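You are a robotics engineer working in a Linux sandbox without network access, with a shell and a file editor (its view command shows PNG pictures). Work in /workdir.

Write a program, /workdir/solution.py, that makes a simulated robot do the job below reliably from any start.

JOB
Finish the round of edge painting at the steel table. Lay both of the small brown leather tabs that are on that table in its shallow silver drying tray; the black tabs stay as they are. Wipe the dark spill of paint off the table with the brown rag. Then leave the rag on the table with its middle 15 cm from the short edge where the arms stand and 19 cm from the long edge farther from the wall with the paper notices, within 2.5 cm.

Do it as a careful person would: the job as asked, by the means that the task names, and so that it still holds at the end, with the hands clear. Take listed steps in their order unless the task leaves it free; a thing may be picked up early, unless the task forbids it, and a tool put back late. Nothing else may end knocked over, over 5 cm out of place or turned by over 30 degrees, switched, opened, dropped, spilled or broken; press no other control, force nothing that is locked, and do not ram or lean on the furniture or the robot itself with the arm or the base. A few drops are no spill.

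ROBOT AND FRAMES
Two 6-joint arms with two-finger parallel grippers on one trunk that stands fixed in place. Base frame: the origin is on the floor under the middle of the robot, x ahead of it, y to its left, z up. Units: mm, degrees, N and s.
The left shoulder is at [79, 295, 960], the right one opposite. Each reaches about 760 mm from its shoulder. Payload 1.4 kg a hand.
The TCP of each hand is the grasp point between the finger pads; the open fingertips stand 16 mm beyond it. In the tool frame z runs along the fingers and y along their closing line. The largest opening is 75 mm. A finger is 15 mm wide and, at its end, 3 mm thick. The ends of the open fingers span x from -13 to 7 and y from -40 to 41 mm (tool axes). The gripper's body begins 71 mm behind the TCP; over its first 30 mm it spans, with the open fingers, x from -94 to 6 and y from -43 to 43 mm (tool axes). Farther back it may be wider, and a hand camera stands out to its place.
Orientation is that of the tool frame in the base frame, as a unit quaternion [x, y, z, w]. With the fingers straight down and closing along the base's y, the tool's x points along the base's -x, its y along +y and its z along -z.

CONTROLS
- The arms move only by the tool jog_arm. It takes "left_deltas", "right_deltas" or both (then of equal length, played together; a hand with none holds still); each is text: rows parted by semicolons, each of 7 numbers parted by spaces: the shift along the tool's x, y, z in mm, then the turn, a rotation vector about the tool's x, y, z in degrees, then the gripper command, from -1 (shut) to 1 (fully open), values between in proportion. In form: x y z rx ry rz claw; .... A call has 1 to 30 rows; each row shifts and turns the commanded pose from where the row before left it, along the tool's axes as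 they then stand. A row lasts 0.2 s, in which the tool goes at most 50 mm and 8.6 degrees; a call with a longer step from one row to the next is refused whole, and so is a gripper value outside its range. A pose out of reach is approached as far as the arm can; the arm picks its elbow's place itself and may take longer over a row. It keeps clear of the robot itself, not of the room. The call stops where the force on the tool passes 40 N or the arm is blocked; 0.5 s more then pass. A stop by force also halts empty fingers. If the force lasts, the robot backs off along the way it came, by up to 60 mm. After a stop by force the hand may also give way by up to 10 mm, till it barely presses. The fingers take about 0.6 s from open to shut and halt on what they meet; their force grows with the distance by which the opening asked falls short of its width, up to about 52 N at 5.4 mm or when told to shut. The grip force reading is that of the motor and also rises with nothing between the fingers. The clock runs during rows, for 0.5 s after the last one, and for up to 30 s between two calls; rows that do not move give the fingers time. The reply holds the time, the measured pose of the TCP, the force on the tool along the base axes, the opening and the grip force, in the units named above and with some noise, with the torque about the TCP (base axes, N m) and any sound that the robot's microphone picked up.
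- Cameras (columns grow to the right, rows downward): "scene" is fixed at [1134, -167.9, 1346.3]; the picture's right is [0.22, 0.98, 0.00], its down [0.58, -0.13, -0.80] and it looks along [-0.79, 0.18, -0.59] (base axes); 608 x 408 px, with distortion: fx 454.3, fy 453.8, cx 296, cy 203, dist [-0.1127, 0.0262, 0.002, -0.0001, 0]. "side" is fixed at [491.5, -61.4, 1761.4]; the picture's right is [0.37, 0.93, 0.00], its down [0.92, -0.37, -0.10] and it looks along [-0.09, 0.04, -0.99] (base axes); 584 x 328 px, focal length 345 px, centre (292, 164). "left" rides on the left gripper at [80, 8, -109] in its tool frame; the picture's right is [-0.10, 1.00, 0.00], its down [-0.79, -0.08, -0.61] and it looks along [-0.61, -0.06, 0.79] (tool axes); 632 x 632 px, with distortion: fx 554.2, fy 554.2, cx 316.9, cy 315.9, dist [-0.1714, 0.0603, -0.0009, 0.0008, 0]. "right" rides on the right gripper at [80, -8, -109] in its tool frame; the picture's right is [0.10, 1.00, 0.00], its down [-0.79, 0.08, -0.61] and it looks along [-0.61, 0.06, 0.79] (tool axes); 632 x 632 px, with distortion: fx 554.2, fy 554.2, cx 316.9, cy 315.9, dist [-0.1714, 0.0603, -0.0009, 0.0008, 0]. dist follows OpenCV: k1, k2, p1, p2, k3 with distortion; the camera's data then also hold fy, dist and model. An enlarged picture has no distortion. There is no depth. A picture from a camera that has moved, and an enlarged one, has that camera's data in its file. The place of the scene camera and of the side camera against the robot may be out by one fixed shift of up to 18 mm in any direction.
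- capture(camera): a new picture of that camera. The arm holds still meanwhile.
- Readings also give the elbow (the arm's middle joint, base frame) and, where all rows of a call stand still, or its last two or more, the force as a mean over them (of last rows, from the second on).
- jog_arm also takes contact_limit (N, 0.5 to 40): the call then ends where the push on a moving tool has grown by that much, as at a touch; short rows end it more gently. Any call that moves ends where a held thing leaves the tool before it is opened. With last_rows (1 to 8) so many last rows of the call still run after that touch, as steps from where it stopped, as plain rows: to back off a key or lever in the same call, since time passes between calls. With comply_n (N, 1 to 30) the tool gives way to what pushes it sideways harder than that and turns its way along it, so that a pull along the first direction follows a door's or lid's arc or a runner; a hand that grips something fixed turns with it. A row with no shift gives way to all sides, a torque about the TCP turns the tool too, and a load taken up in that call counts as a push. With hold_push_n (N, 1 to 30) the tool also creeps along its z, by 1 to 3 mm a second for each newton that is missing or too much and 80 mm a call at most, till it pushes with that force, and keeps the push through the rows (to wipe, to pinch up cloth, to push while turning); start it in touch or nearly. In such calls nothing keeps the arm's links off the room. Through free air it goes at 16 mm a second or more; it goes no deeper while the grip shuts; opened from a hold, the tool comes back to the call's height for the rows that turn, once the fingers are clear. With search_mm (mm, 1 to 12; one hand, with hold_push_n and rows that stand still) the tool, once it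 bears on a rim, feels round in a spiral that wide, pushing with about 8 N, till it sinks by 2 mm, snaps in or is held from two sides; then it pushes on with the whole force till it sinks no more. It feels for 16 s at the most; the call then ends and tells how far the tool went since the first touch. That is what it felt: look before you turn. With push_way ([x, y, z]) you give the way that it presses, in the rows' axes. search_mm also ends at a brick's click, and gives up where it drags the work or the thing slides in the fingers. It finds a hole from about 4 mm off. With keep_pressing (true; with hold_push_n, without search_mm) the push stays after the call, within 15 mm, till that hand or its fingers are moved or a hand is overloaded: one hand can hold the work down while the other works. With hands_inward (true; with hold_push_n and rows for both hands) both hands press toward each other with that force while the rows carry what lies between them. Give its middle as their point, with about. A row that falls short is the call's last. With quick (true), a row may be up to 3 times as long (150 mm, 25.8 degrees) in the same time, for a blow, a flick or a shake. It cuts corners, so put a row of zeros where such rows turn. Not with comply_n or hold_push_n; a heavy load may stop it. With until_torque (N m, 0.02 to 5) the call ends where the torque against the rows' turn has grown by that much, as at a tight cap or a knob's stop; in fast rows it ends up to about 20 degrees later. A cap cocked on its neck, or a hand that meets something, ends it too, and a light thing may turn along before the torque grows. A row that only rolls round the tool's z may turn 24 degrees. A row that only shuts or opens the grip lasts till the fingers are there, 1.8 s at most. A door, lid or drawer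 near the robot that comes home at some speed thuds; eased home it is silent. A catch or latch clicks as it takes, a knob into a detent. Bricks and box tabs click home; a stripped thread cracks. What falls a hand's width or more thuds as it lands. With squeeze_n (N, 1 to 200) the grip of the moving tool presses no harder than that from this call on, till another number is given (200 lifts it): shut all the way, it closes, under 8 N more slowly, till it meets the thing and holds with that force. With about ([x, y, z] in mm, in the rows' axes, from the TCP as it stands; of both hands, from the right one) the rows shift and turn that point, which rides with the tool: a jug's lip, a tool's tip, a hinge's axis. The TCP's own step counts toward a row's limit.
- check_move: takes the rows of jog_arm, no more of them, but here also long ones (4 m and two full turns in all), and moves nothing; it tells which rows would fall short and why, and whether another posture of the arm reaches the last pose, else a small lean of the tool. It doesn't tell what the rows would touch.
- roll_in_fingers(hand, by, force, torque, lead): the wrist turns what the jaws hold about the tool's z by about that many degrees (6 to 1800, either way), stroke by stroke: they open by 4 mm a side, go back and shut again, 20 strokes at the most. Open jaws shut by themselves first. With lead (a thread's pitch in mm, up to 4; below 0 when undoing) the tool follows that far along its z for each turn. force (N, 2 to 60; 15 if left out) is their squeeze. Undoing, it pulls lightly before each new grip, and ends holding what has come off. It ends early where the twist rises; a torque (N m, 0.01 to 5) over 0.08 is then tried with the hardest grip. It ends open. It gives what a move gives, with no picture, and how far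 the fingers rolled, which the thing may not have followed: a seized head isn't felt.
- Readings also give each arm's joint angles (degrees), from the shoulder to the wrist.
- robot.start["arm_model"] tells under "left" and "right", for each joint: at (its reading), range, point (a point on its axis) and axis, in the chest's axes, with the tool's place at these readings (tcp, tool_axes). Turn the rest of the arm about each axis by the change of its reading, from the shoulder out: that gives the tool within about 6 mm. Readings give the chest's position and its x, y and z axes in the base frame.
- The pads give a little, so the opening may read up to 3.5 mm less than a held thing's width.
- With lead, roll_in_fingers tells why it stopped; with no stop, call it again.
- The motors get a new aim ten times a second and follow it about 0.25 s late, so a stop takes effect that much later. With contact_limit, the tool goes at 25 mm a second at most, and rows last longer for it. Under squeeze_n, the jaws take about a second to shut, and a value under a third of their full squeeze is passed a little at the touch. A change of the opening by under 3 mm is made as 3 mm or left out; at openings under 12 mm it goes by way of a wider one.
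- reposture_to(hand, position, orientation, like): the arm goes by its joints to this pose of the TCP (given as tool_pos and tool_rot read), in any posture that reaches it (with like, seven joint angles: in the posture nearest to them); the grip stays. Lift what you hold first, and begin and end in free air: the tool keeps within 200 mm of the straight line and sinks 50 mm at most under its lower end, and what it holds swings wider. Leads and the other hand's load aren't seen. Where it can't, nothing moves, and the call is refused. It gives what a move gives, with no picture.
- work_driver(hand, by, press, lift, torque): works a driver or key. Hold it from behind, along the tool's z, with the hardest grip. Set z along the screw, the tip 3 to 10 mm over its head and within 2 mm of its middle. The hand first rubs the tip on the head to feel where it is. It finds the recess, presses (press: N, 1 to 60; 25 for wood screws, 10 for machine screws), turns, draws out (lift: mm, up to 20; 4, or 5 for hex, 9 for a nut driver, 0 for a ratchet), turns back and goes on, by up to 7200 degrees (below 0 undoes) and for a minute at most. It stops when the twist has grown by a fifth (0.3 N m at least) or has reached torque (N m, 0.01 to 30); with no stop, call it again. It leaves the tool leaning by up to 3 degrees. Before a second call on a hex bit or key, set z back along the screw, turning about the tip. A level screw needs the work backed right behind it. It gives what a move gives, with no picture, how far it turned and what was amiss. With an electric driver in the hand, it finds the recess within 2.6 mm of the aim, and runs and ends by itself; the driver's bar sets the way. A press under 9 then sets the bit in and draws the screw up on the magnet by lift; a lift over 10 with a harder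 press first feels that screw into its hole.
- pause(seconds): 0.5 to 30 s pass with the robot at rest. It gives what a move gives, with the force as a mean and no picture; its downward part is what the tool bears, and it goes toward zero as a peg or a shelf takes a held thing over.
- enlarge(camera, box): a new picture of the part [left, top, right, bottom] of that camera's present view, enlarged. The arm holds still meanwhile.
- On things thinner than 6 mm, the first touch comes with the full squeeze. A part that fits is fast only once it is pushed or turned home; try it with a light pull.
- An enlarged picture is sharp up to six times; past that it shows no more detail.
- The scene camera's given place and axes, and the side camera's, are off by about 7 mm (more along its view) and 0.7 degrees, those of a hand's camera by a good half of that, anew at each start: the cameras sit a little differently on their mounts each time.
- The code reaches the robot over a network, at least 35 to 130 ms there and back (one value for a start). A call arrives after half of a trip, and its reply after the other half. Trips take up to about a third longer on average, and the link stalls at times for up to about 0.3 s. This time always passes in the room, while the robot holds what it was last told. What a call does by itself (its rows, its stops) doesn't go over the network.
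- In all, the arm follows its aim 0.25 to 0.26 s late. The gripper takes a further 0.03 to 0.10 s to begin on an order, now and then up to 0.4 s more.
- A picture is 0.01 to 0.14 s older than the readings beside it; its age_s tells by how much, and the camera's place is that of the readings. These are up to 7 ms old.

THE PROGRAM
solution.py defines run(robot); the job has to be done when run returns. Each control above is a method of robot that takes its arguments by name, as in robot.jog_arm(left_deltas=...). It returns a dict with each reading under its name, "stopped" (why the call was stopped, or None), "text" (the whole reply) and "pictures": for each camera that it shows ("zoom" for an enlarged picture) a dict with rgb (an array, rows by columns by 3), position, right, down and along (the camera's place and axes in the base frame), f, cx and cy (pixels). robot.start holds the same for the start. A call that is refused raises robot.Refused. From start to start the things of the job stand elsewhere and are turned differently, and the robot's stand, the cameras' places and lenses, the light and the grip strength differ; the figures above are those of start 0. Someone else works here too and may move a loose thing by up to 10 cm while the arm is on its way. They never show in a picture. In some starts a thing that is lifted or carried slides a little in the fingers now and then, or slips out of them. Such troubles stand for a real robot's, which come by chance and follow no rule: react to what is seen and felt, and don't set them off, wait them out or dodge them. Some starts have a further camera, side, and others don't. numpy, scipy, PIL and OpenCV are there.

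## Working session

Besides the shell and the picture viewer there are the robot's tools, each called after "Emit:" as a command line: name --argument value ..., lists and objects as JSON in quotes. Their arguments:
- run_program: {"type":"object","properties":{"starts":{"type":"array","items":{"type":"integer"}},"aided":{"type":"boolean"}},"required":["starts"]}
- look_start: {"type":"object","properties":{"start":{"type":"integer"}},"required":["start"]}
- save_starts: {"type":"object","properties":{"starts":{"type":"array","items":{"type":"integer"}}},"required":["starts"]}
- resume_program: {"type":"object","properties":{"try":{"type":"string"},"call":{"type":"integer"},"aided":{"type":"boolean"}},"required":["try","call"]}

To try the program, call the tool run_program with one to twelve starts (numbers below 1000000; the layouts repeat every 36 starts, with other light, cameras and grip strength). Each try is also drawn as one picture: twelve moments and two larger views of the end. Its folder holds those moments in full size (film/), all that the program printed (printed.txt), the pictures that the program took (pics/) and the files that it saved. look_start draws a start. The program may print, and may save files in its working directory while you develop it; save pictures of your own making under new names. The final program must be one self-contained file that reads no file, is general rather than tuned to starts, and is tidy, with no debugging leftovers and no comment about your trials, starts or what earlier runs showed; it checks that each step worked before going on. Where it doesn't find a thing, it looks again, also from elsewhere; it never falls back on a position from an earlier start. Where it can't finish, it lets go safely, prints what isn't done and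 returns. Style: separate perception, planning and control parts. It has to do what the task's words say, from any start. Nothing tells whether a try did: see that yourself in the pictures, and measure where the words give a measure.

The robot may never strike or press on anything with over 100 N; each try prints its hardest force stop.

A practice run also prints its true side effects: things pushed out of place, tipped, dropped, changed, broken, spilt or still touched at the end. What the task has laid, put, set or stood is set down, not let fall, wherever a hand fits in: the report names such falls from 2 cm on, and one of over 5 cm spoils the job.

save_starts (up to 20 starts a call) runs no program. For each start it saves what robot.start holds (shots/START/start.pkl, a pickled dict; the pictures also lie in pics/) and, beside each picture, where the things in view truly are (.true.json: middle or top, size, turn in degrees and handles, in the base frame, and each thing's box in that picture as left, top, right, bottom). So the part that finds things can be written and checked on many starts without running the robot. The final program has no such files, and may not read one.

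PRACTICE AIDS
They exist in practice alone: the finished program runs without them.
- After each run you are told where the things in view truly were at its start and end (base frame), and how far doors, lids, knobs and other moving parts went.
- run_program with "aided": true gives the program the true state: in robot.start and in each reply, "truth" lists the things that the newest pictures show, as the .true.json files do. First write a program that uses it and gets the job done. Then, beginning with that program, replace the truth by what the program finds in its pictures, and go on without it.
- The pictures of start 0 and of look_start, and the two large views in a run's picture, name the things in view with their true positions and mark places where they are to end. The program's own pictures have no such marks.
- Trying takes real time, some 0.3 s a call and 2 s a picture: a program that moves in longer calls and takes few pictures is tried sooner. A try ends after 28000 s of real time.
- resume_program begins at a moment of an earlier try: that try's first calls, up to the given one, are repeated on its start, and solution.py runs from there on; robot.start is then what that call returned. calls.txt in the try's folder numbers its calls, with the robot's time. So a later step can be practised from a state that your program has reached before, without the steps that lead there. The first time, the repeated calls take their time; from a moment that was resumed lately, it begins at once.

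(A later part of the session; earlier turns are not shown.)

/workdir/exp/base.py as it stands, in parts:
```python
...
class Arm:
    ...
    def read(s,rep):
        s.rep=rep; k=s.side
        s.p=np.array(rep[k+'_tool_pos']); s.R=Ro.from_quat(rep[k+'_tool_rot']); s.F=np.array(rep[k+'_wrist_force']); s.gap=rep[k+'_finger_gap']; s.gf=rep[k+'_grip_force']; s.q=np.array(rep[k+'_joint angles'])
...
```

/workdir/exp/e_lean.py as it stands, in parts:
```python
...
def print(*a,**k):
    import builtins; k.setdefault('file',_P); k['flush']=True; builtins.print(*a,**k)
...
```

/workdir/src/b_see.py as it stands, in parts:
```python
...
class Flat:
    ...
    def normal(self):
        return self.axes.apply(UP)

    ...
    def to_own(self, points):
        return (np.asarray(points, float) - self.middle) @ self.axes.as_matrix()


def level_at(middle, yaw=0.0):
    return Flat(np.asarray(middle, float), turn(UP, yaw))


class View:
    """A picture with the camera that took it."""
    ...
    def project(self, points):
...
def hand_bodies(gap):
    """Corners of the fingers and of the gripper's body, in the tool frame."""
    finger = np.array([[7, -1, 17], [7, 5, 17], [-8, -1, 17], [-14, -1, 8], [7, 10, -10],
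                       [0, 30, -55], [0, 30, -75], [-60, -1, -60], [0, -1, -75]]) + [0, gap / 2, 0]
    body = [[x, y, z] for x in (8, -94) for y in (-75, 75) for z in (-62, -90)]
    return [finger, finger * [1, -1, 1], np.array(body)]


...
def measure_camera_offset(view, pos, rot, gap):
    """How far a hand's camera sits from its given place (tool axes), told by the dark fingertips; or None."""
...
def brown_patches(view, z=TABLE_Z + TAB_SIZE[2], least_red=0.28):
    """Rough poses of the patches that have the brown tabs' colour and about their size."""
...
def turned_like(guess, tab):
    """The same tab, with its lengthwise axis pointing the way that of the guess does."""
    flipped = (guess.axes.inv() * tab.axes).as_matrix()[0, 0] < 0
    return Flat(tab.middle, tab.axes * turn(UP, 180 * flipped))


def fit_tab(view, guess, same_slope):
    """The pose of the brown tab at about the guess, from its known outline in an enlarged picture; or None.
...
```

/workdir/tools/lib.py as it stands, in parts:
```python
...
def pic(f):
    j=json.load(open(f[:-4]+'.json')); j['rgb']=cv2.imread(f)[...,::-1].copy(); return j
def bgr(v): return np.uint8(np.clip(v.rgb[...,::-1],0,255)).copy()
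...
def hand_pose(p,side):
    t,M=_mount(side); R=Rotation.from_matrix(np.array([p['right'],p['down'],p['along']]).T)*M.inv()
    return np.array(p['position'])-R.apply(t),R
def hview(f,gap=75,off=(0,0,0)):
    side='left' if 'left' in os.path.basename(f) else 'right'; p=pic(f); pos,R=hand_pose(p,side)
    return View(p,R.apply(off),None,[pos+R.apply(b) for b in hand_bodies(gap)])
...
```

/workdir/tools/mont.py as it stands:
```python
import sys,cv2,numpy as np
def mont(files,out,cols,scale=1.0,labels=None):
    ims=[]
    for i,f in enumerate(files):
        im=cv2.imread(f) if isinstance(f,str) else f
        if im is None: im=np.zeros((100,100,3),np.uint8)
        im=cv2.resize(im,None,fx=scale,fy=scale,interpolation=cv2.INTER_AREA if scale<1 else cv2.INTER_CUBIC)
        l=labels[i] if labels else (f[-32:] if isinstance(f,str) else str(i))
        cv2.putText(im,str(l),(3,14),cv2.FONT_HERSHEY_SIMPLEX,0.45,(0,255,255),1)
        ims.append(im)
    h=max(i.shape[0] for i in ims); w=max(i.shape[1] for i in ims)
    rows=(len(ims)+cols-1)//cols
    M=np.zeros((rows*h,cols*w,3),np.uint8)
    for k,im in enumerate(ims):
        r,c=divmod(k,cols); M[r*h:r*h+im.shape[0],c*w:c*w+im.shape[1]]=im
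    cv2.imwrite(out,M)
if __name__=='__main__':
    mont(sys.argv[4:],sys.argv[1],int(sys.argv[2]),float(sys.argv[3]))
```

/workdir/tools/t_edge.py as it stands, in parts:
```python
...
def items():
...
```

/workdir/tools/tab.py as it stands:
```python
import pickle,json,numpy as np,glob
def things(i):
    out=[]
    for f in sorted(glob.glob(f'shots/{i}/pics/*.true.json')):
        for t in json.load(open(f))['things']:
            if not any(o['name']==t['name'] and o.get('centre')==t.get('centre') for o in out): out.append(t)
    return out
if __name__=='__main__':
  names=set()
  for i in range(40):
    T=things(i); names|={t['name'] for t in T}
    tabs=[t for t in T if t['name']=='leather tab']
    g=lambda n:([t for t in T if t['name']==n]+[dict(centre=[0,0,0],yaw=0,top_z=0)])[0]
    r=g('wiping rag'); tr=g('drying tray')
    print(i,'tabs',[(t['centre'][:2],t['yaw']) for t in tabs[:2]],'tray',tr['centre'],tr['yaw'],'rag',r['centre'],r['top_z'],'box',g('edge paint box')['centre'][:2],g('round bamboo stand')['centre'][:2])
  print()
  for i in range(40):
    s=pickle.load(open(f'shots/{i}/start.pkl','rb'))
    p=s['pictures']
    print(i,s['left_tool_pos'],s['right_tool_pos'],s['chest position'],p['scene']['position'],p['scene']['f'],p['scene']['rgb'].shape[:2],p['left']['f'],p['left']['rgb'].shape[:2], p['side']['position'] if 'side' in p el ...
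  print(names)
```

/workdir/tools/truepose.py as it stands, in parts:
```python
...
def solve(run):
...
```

View /workdir/view/cl.png

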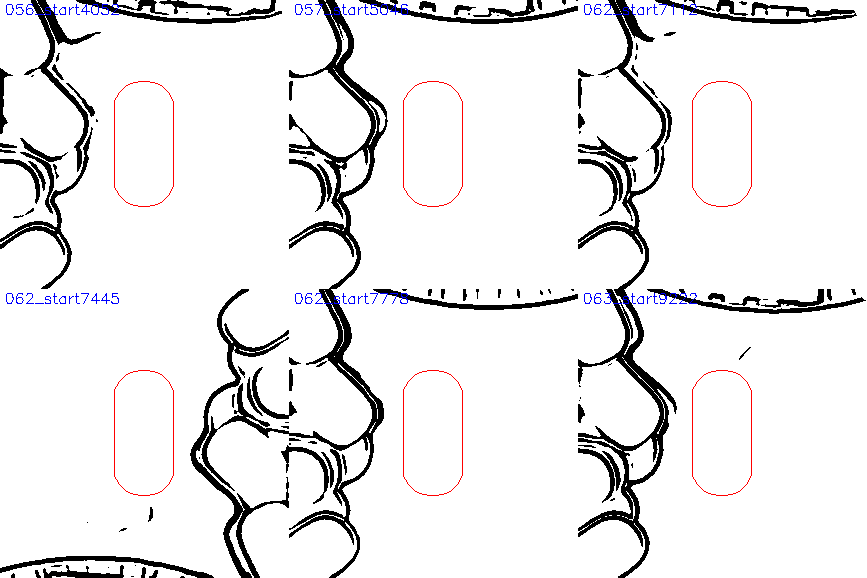

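View /workdir/view/a.png

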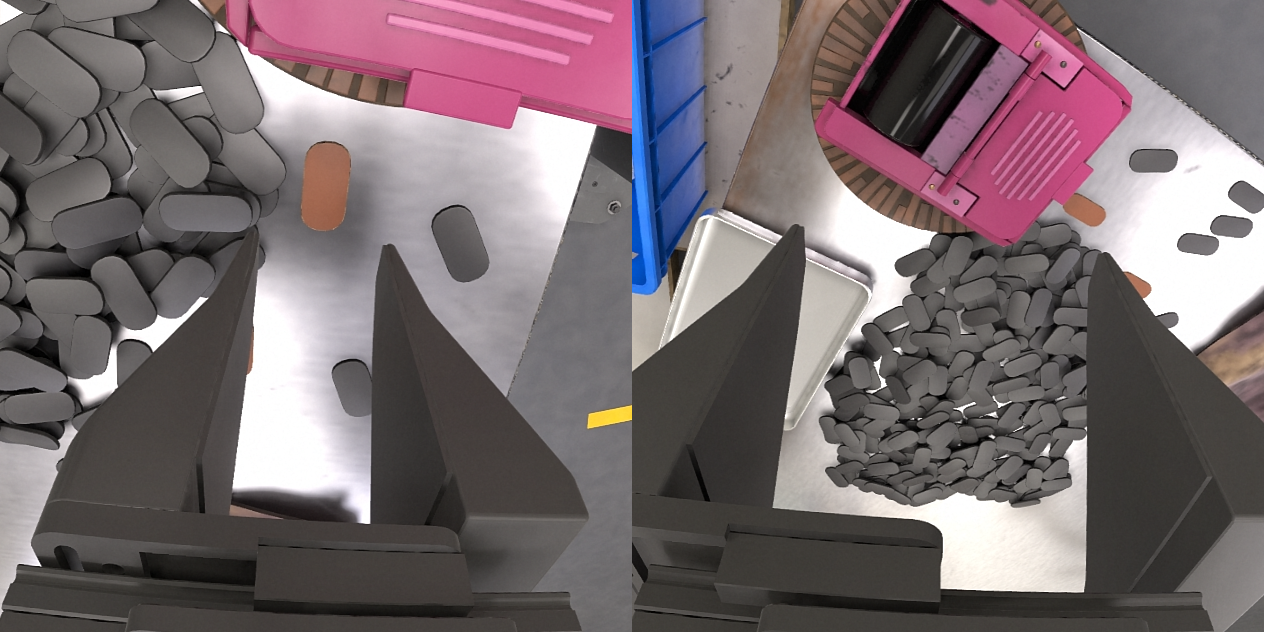

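```bash
cd /workdir && python3 - <<'EOF'
exec(open('/workdir/tools/lib.py').read())
ims=[]
for f,gap in (('runs/063_start9222/pics/061_right.png',46),('runs/063_start9222/pics/024_right.png',45),('runs/063_start9222/pics/075_right.png',22),('runs/063_start9222/pics/055_right.png',75)):
    p=pic(f); pos,R=hand_pose(p,'right'); v=hview(f,gap)
    im=np.uint8(np.clip((bgr(v)/255.)**0.55*255,0,255))
    for b in hand_bodies(gap)[:2]:
        for q in b:
            c=v.project(pos+R.apply(q)); cv2.circle(im,tuple(np.int32(c)),3,(0,0,255),-1)
    for s in (1,-1):
      for z in (-10,-20,-30,-42,-55):
        for y in range(0,31,5):
            c=v.project(pos+R.apply([3,s*(gap/2+y),z])); cv2.circle(im,tuple(np.int32(c)),2,(0,255,0) if z==-42 else (255,128,0),-1)
    ims.append(im)
cv2.imwrite('view/a.png',np.vstack([np.hstack(ims[:2]),np.hstack(ims[2:])]))
EOF
sed -n 1,110p runs/063_start9222/calls.txt | cut -c1-110 | sed -n '20,26p;58,78p'
```

```text
20 16.5 s capture
21 17.8 s pause
22 17.9 s capture
23 18.0 s check_move
24 18.1 s check_move
25 19.9 s jog_arm
26 19.9 s capture
58 40.6 s jog_arm
59 42.2 s jog_arm
60 43.4 s jog_arm
61 44.6 s jog_arm
62 45.8 s jog_arm
63 46.9 s jog_arm
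64 48.1 s jog_arm
65 49.3 s jog_arm
66 49.4 s capture
67 50.5 s pause
68 50.6 s capture
69 50.7 s enlarge
70 51.8 s jog_arm
71 52.8 s jog_arm
72 53.8 s jog_arm
73 54.7 s jog_arm
74 55.7 s jog_arm
75 56.7 s jog_arm
76 57.7 s jog_arm
77 58.8 s jog_arm
78 59.8 s jog_arm
```

View /workdir/view/a.png

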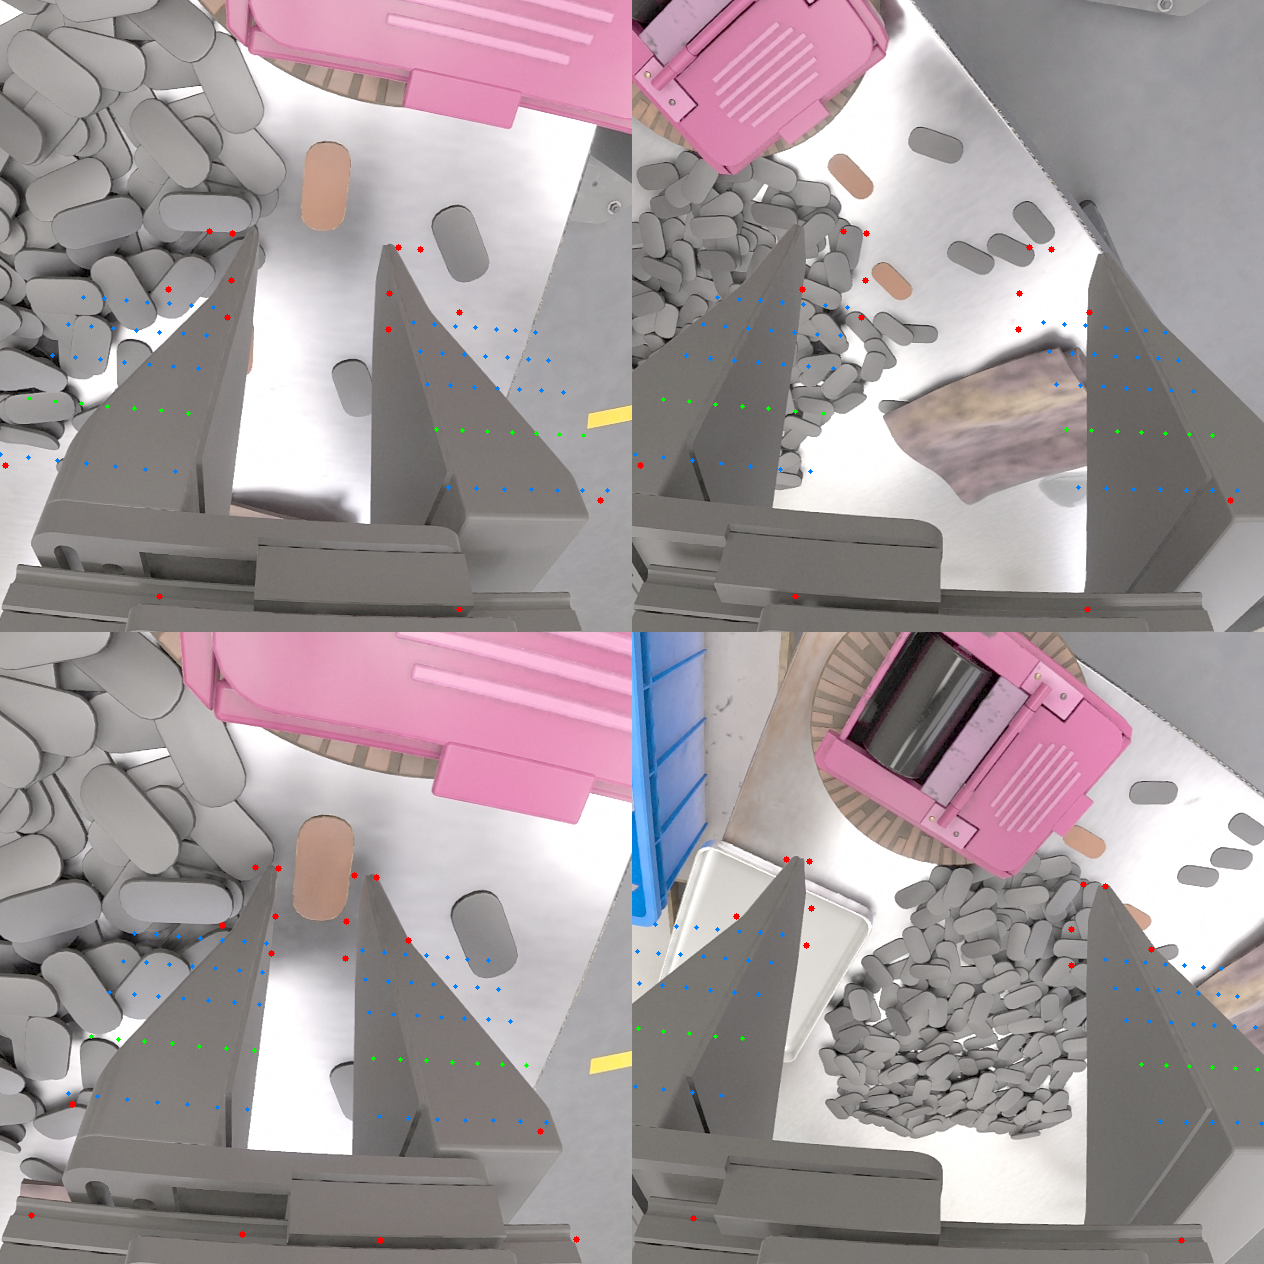

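```bash
cd /workdir && python3 - <<'EOF'
exec(open('/workdir/tools/lib.py').read())
fs=['runs/063_start9222/pics/017_right.png','runs/063_start9222/pics/097_right.png','runs/063_start9222/pics/075_right.png','runs/063_start9222/pics/061_right.png']
ims=[]
for f in fs:
    im=cv2.imread(f); im=np.uint8(np.clip((im/255.)**0.55*255,0,255))[200:560]
    for x in range(0,632,50): cv2.line(im,(x,0),(x,6),(0,0,255),1); cv2.putText(im,str(x),(x,16),0,0.35,(0,0,255),1)
    ims.append(im)
cv2.imwrite('view/a.png',np.vstack([np.hstack(ims[:2]),np.hstack(ims[2:])]))
EOF
```

```text
(no output)
```

View /workdir/view/a.png

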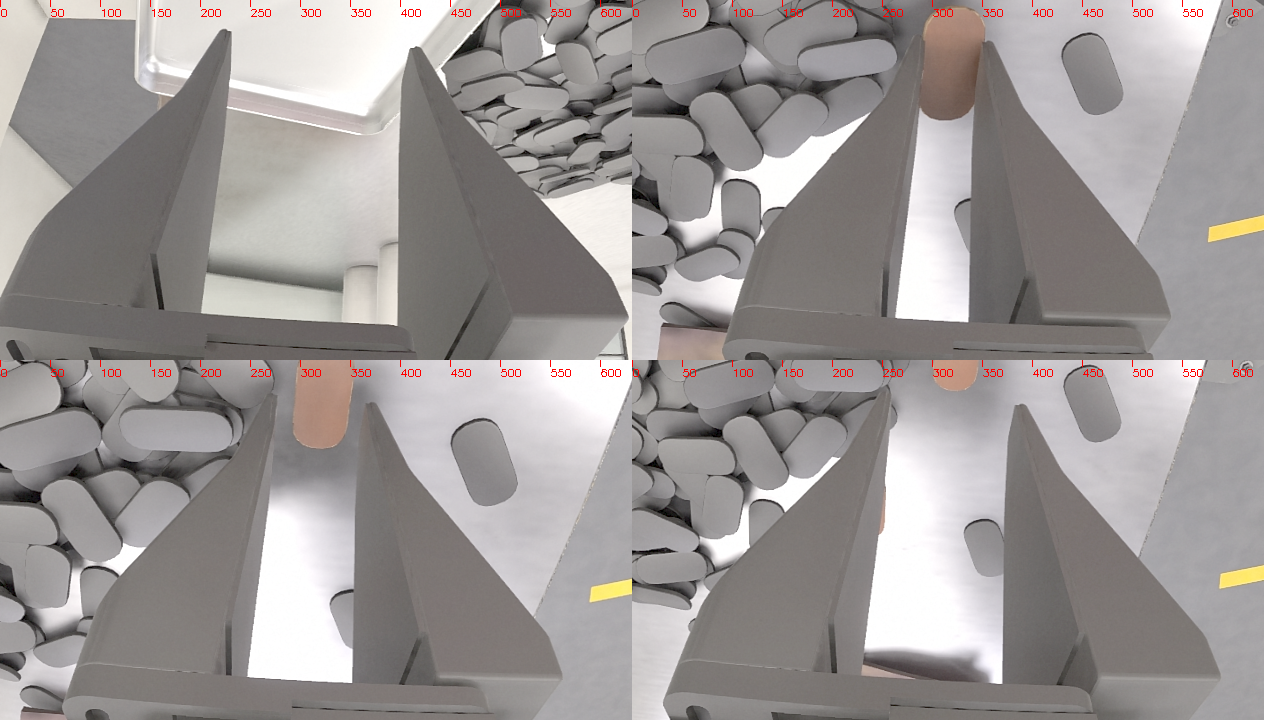

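```bash
cd /workdir && python3 - <<'EOF'
exec(open('/workdir/tools/lib.py').read())
D='runs/063_start9222/pics/'
obs={'017':(45,{'tip':(414,247),'bend':(609,476),'base':(628,517),'knee':(447,304)}),'075':(22,{'tip':(372,243),'bend':(548,475),'base':(561,517),'knee':(412,309)}),'061':(31,{'tip':(388,244),'bend':(573,476),'base':(588,517),'knee':(428,308)})}
p=pic(D+'017_right.png'); pos,R=hand_pose(p,'right'); off=measure_camera_offset(hview(D+'017_right.png',45),pos,R,45); print(off)
for name in ('tip','knee','bend','base'):
    def res(q):
        out=[]
        for k,(gap,o) in obs.items():
            f=D+k+'_right.png'; p=pic(f); pos,R=hand_pose(p,'right'); v=hview(f,gap,off)
            out+=list(v.project(pos+R.apply(q+[0,gap/2,0]))-o[name])
        return out
    r=least_squares(res,np.array([0,20,-40.])); print(name,r.x,np.round(r.fun,1))
EOF
```

```text
[-5.58 -0.78  3.31]
tip [ 1.06  3.12 22.04] [-0.1 -0.3 -0.2 -0.1  0.4  0.4]
knee [-29.77  22.99  37.7 ] [ 0.2  4.5  1.2 -3.3 -1.4 -1.2]
bend [  2.81  27.05 -52.49] [ 0.2  0.2  0.3  0.1 -0.5 -0.4]
base [  5.61  24.88 -62.39] [ 0.1 -0.   0.1 -0.  -0.2  0. ]
```

```bash
cd /workdir && python3 - <<'EOF'
exec(open('/workdir/tools/lib.py').read())
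# tongue corners in the tab's own axes, triangulated from three views
D='runs/063_start9222/pics/'
obs={'061':('062',[(404,106),(512,127),(520,93),(410,70)]),'075':('076',[(434,792-632),(579,823-632),(593,768-632),(441,744-632)])}
rays=[]
for k,(z,px) in obs.items():
    v=hview(D+k+'_right.png',22); zv=View(pic(D+z+'_zoom.png'),0,v.cast)
    g=list(brown_patches(zv))[0]; tab=turned_like(level_at([0,0,0],88),fit_tab(zv,g,False))
    eye=tab.to_own(v.origin); r=v.rays(px)@tab.axes.as_matrix()
    print(k,'eye',eye,'tilt',np.degrees(tab.normal[:2]))
    for h in (52,55,58): print(h,[np.round(eye+w*(h-eye[2])/w[2],1)[:2].tolist() for w in r])
    rays.append((eye,r))
for i in range(4):
    A=np.zeros((3,3)); b=np.zeros(3)
    for eye,r in rays:
        w=r[i]/np.linalg.norm(r[i]); P=np.eye(3)-np.outer(w,w); A+=P; b+=P@eye
    print(np.linalg.solve(A,b))
print([t for t in things(6) if 'box' in t['name']], things(6)[0], [t for t in things(2) if 'flap' in t['name']])
EOF
ls runs/064_start9222/pics | tr '\n' ' '; cat runs/064_start*/printed.txt | cut -c1-200
```

```text
061 eye [-63.98  -7.78 180.13] tilt [-0.13 -2.35]
52 [[-39.8, 13.6], [-38.0, 39.5], [-45.9, 39.5], [-47.7, 13.6]]
55 [[-40.3, 13.1], [-38.6, 38.4], [-46.3, 38.4], [-48.1, 13.1]]
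58 [[-40.9, 12.6], [-39.2, 37.3], [-46.7, 37.3], [-48.5, 12.6]]
075 eye [-63.56  -8.45 140.6 ] tilt [-0.43 -2.62]
52 [[-39.5, 13.6], [-37.2, 40.1], [-46.8, 39.5], [-47.3, 13.2]]
55 [[-40.3, 12.9], [-38.1, 38.4], [-47.4, 37.9], [-47.8, 12.5]]
58 [[-41.1, 12.1], [-39.0, 36.8], [-48.0, 36.2], [-48.4, 11.8]]
[-40.07  13.17  54.  ]
[-38.68  37.83  56.31]
[-46.14  40.06  50.72]
[-47.43  13.57  51.41]
[{'name': 'pink box roller', 'centre': [408.0, -174.0, 794.0], 'moves': 'turns', 'axis': [1.0, -0.08, 0.0], 'pivot': [408.0, -174.0, 794.0], 'now': 0.0, 'shut_open': [0.0, 360.0]}, {'name': 'edge paint box', 'centre': [410.0, -144.0, 788.0], 'size': [130.0, 110.0, 40.0], 'yaw': -95.0, 'tilt': 0, 'foot_top_z': [768.0, 808.0], 'box': [-17, 248, 51, 383]}] {'name': 'leather tab', 'centre': [442.0, -35.0, 751.0], 'size': [31.0, 16.0, 2.0], 'yaw': -90.0, 'tilt': 0, 'foot_top_z': [750.0, 752.0], 'box': [88, 296, 124, 315]} [{'name': 'pink paint box flap', 'centre': [364.0, -102.0, 807.0], 'handles': [[366.0, -76.0, 807.0]], 'moves': 'turns', 'axis': [1.0, -0.08, 0.0], 'pivot': [361.0, -133.0, 809.0], 'now': -0.0, 'shut_open': [0.0, 115.0]}]
000_left.json 000_left.png 000_right.json 000_right.png 000_scene.json 000_scene.png 000_side.json 000_side.png 002_scene.json 002_scene.png 009_right.json 009_right.png 011_right.json 011_right.png 015_right.json 015_right.png 017_right.json 017_right.png 023_right.json 023_right.png 025_right.json 025_right.png 031_right.json 031_right.png 033_right.json 033_right.png 037_right.json 037_right.png 039_right.json 039_right.png 040_zoom.json 040_zoom.png 041_right.json 041_right.png 044_right.json 044_right.png 045_zoom.json 045_zoom.png 048_right.json 048_right.png 050_right.json 050_right.png 054_right.json 054_right.png 056_right.json 056_right.png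 061_right.json 061_right.png 063_right.json 063_right.png 065_zoom.json 065_zoom.png 078_right.json 078_right.png 080_right.json 080_right.png 081_zoom.json 081_zoom.png 097_right.json 097_right.png 099_right.json 099_right.png 114_scene.json 114_scene.png 129_scene.json 129_scene.png 158_right.json 158_right.png 160_right.json 160_right.png picked 29.8 box room [np.float64(-0.1)]
n 16 moved [('leather tab', [35.0, 27.0], np.float64(8.2))]
picked 29.8 box room [np.float64(-8.0)]
n 16 moved []
picked 30.0 box room [np.float64(3.4)]
n 16 moved []
picked 29.8 box room [np.float64(-2.2)]
n 16 moved []
picked 29.4 box room [np.float64(-2.7)]
n 16 moved []
picked 29.7 box room [np.float64(-4.1)]
n 16 moved []
```

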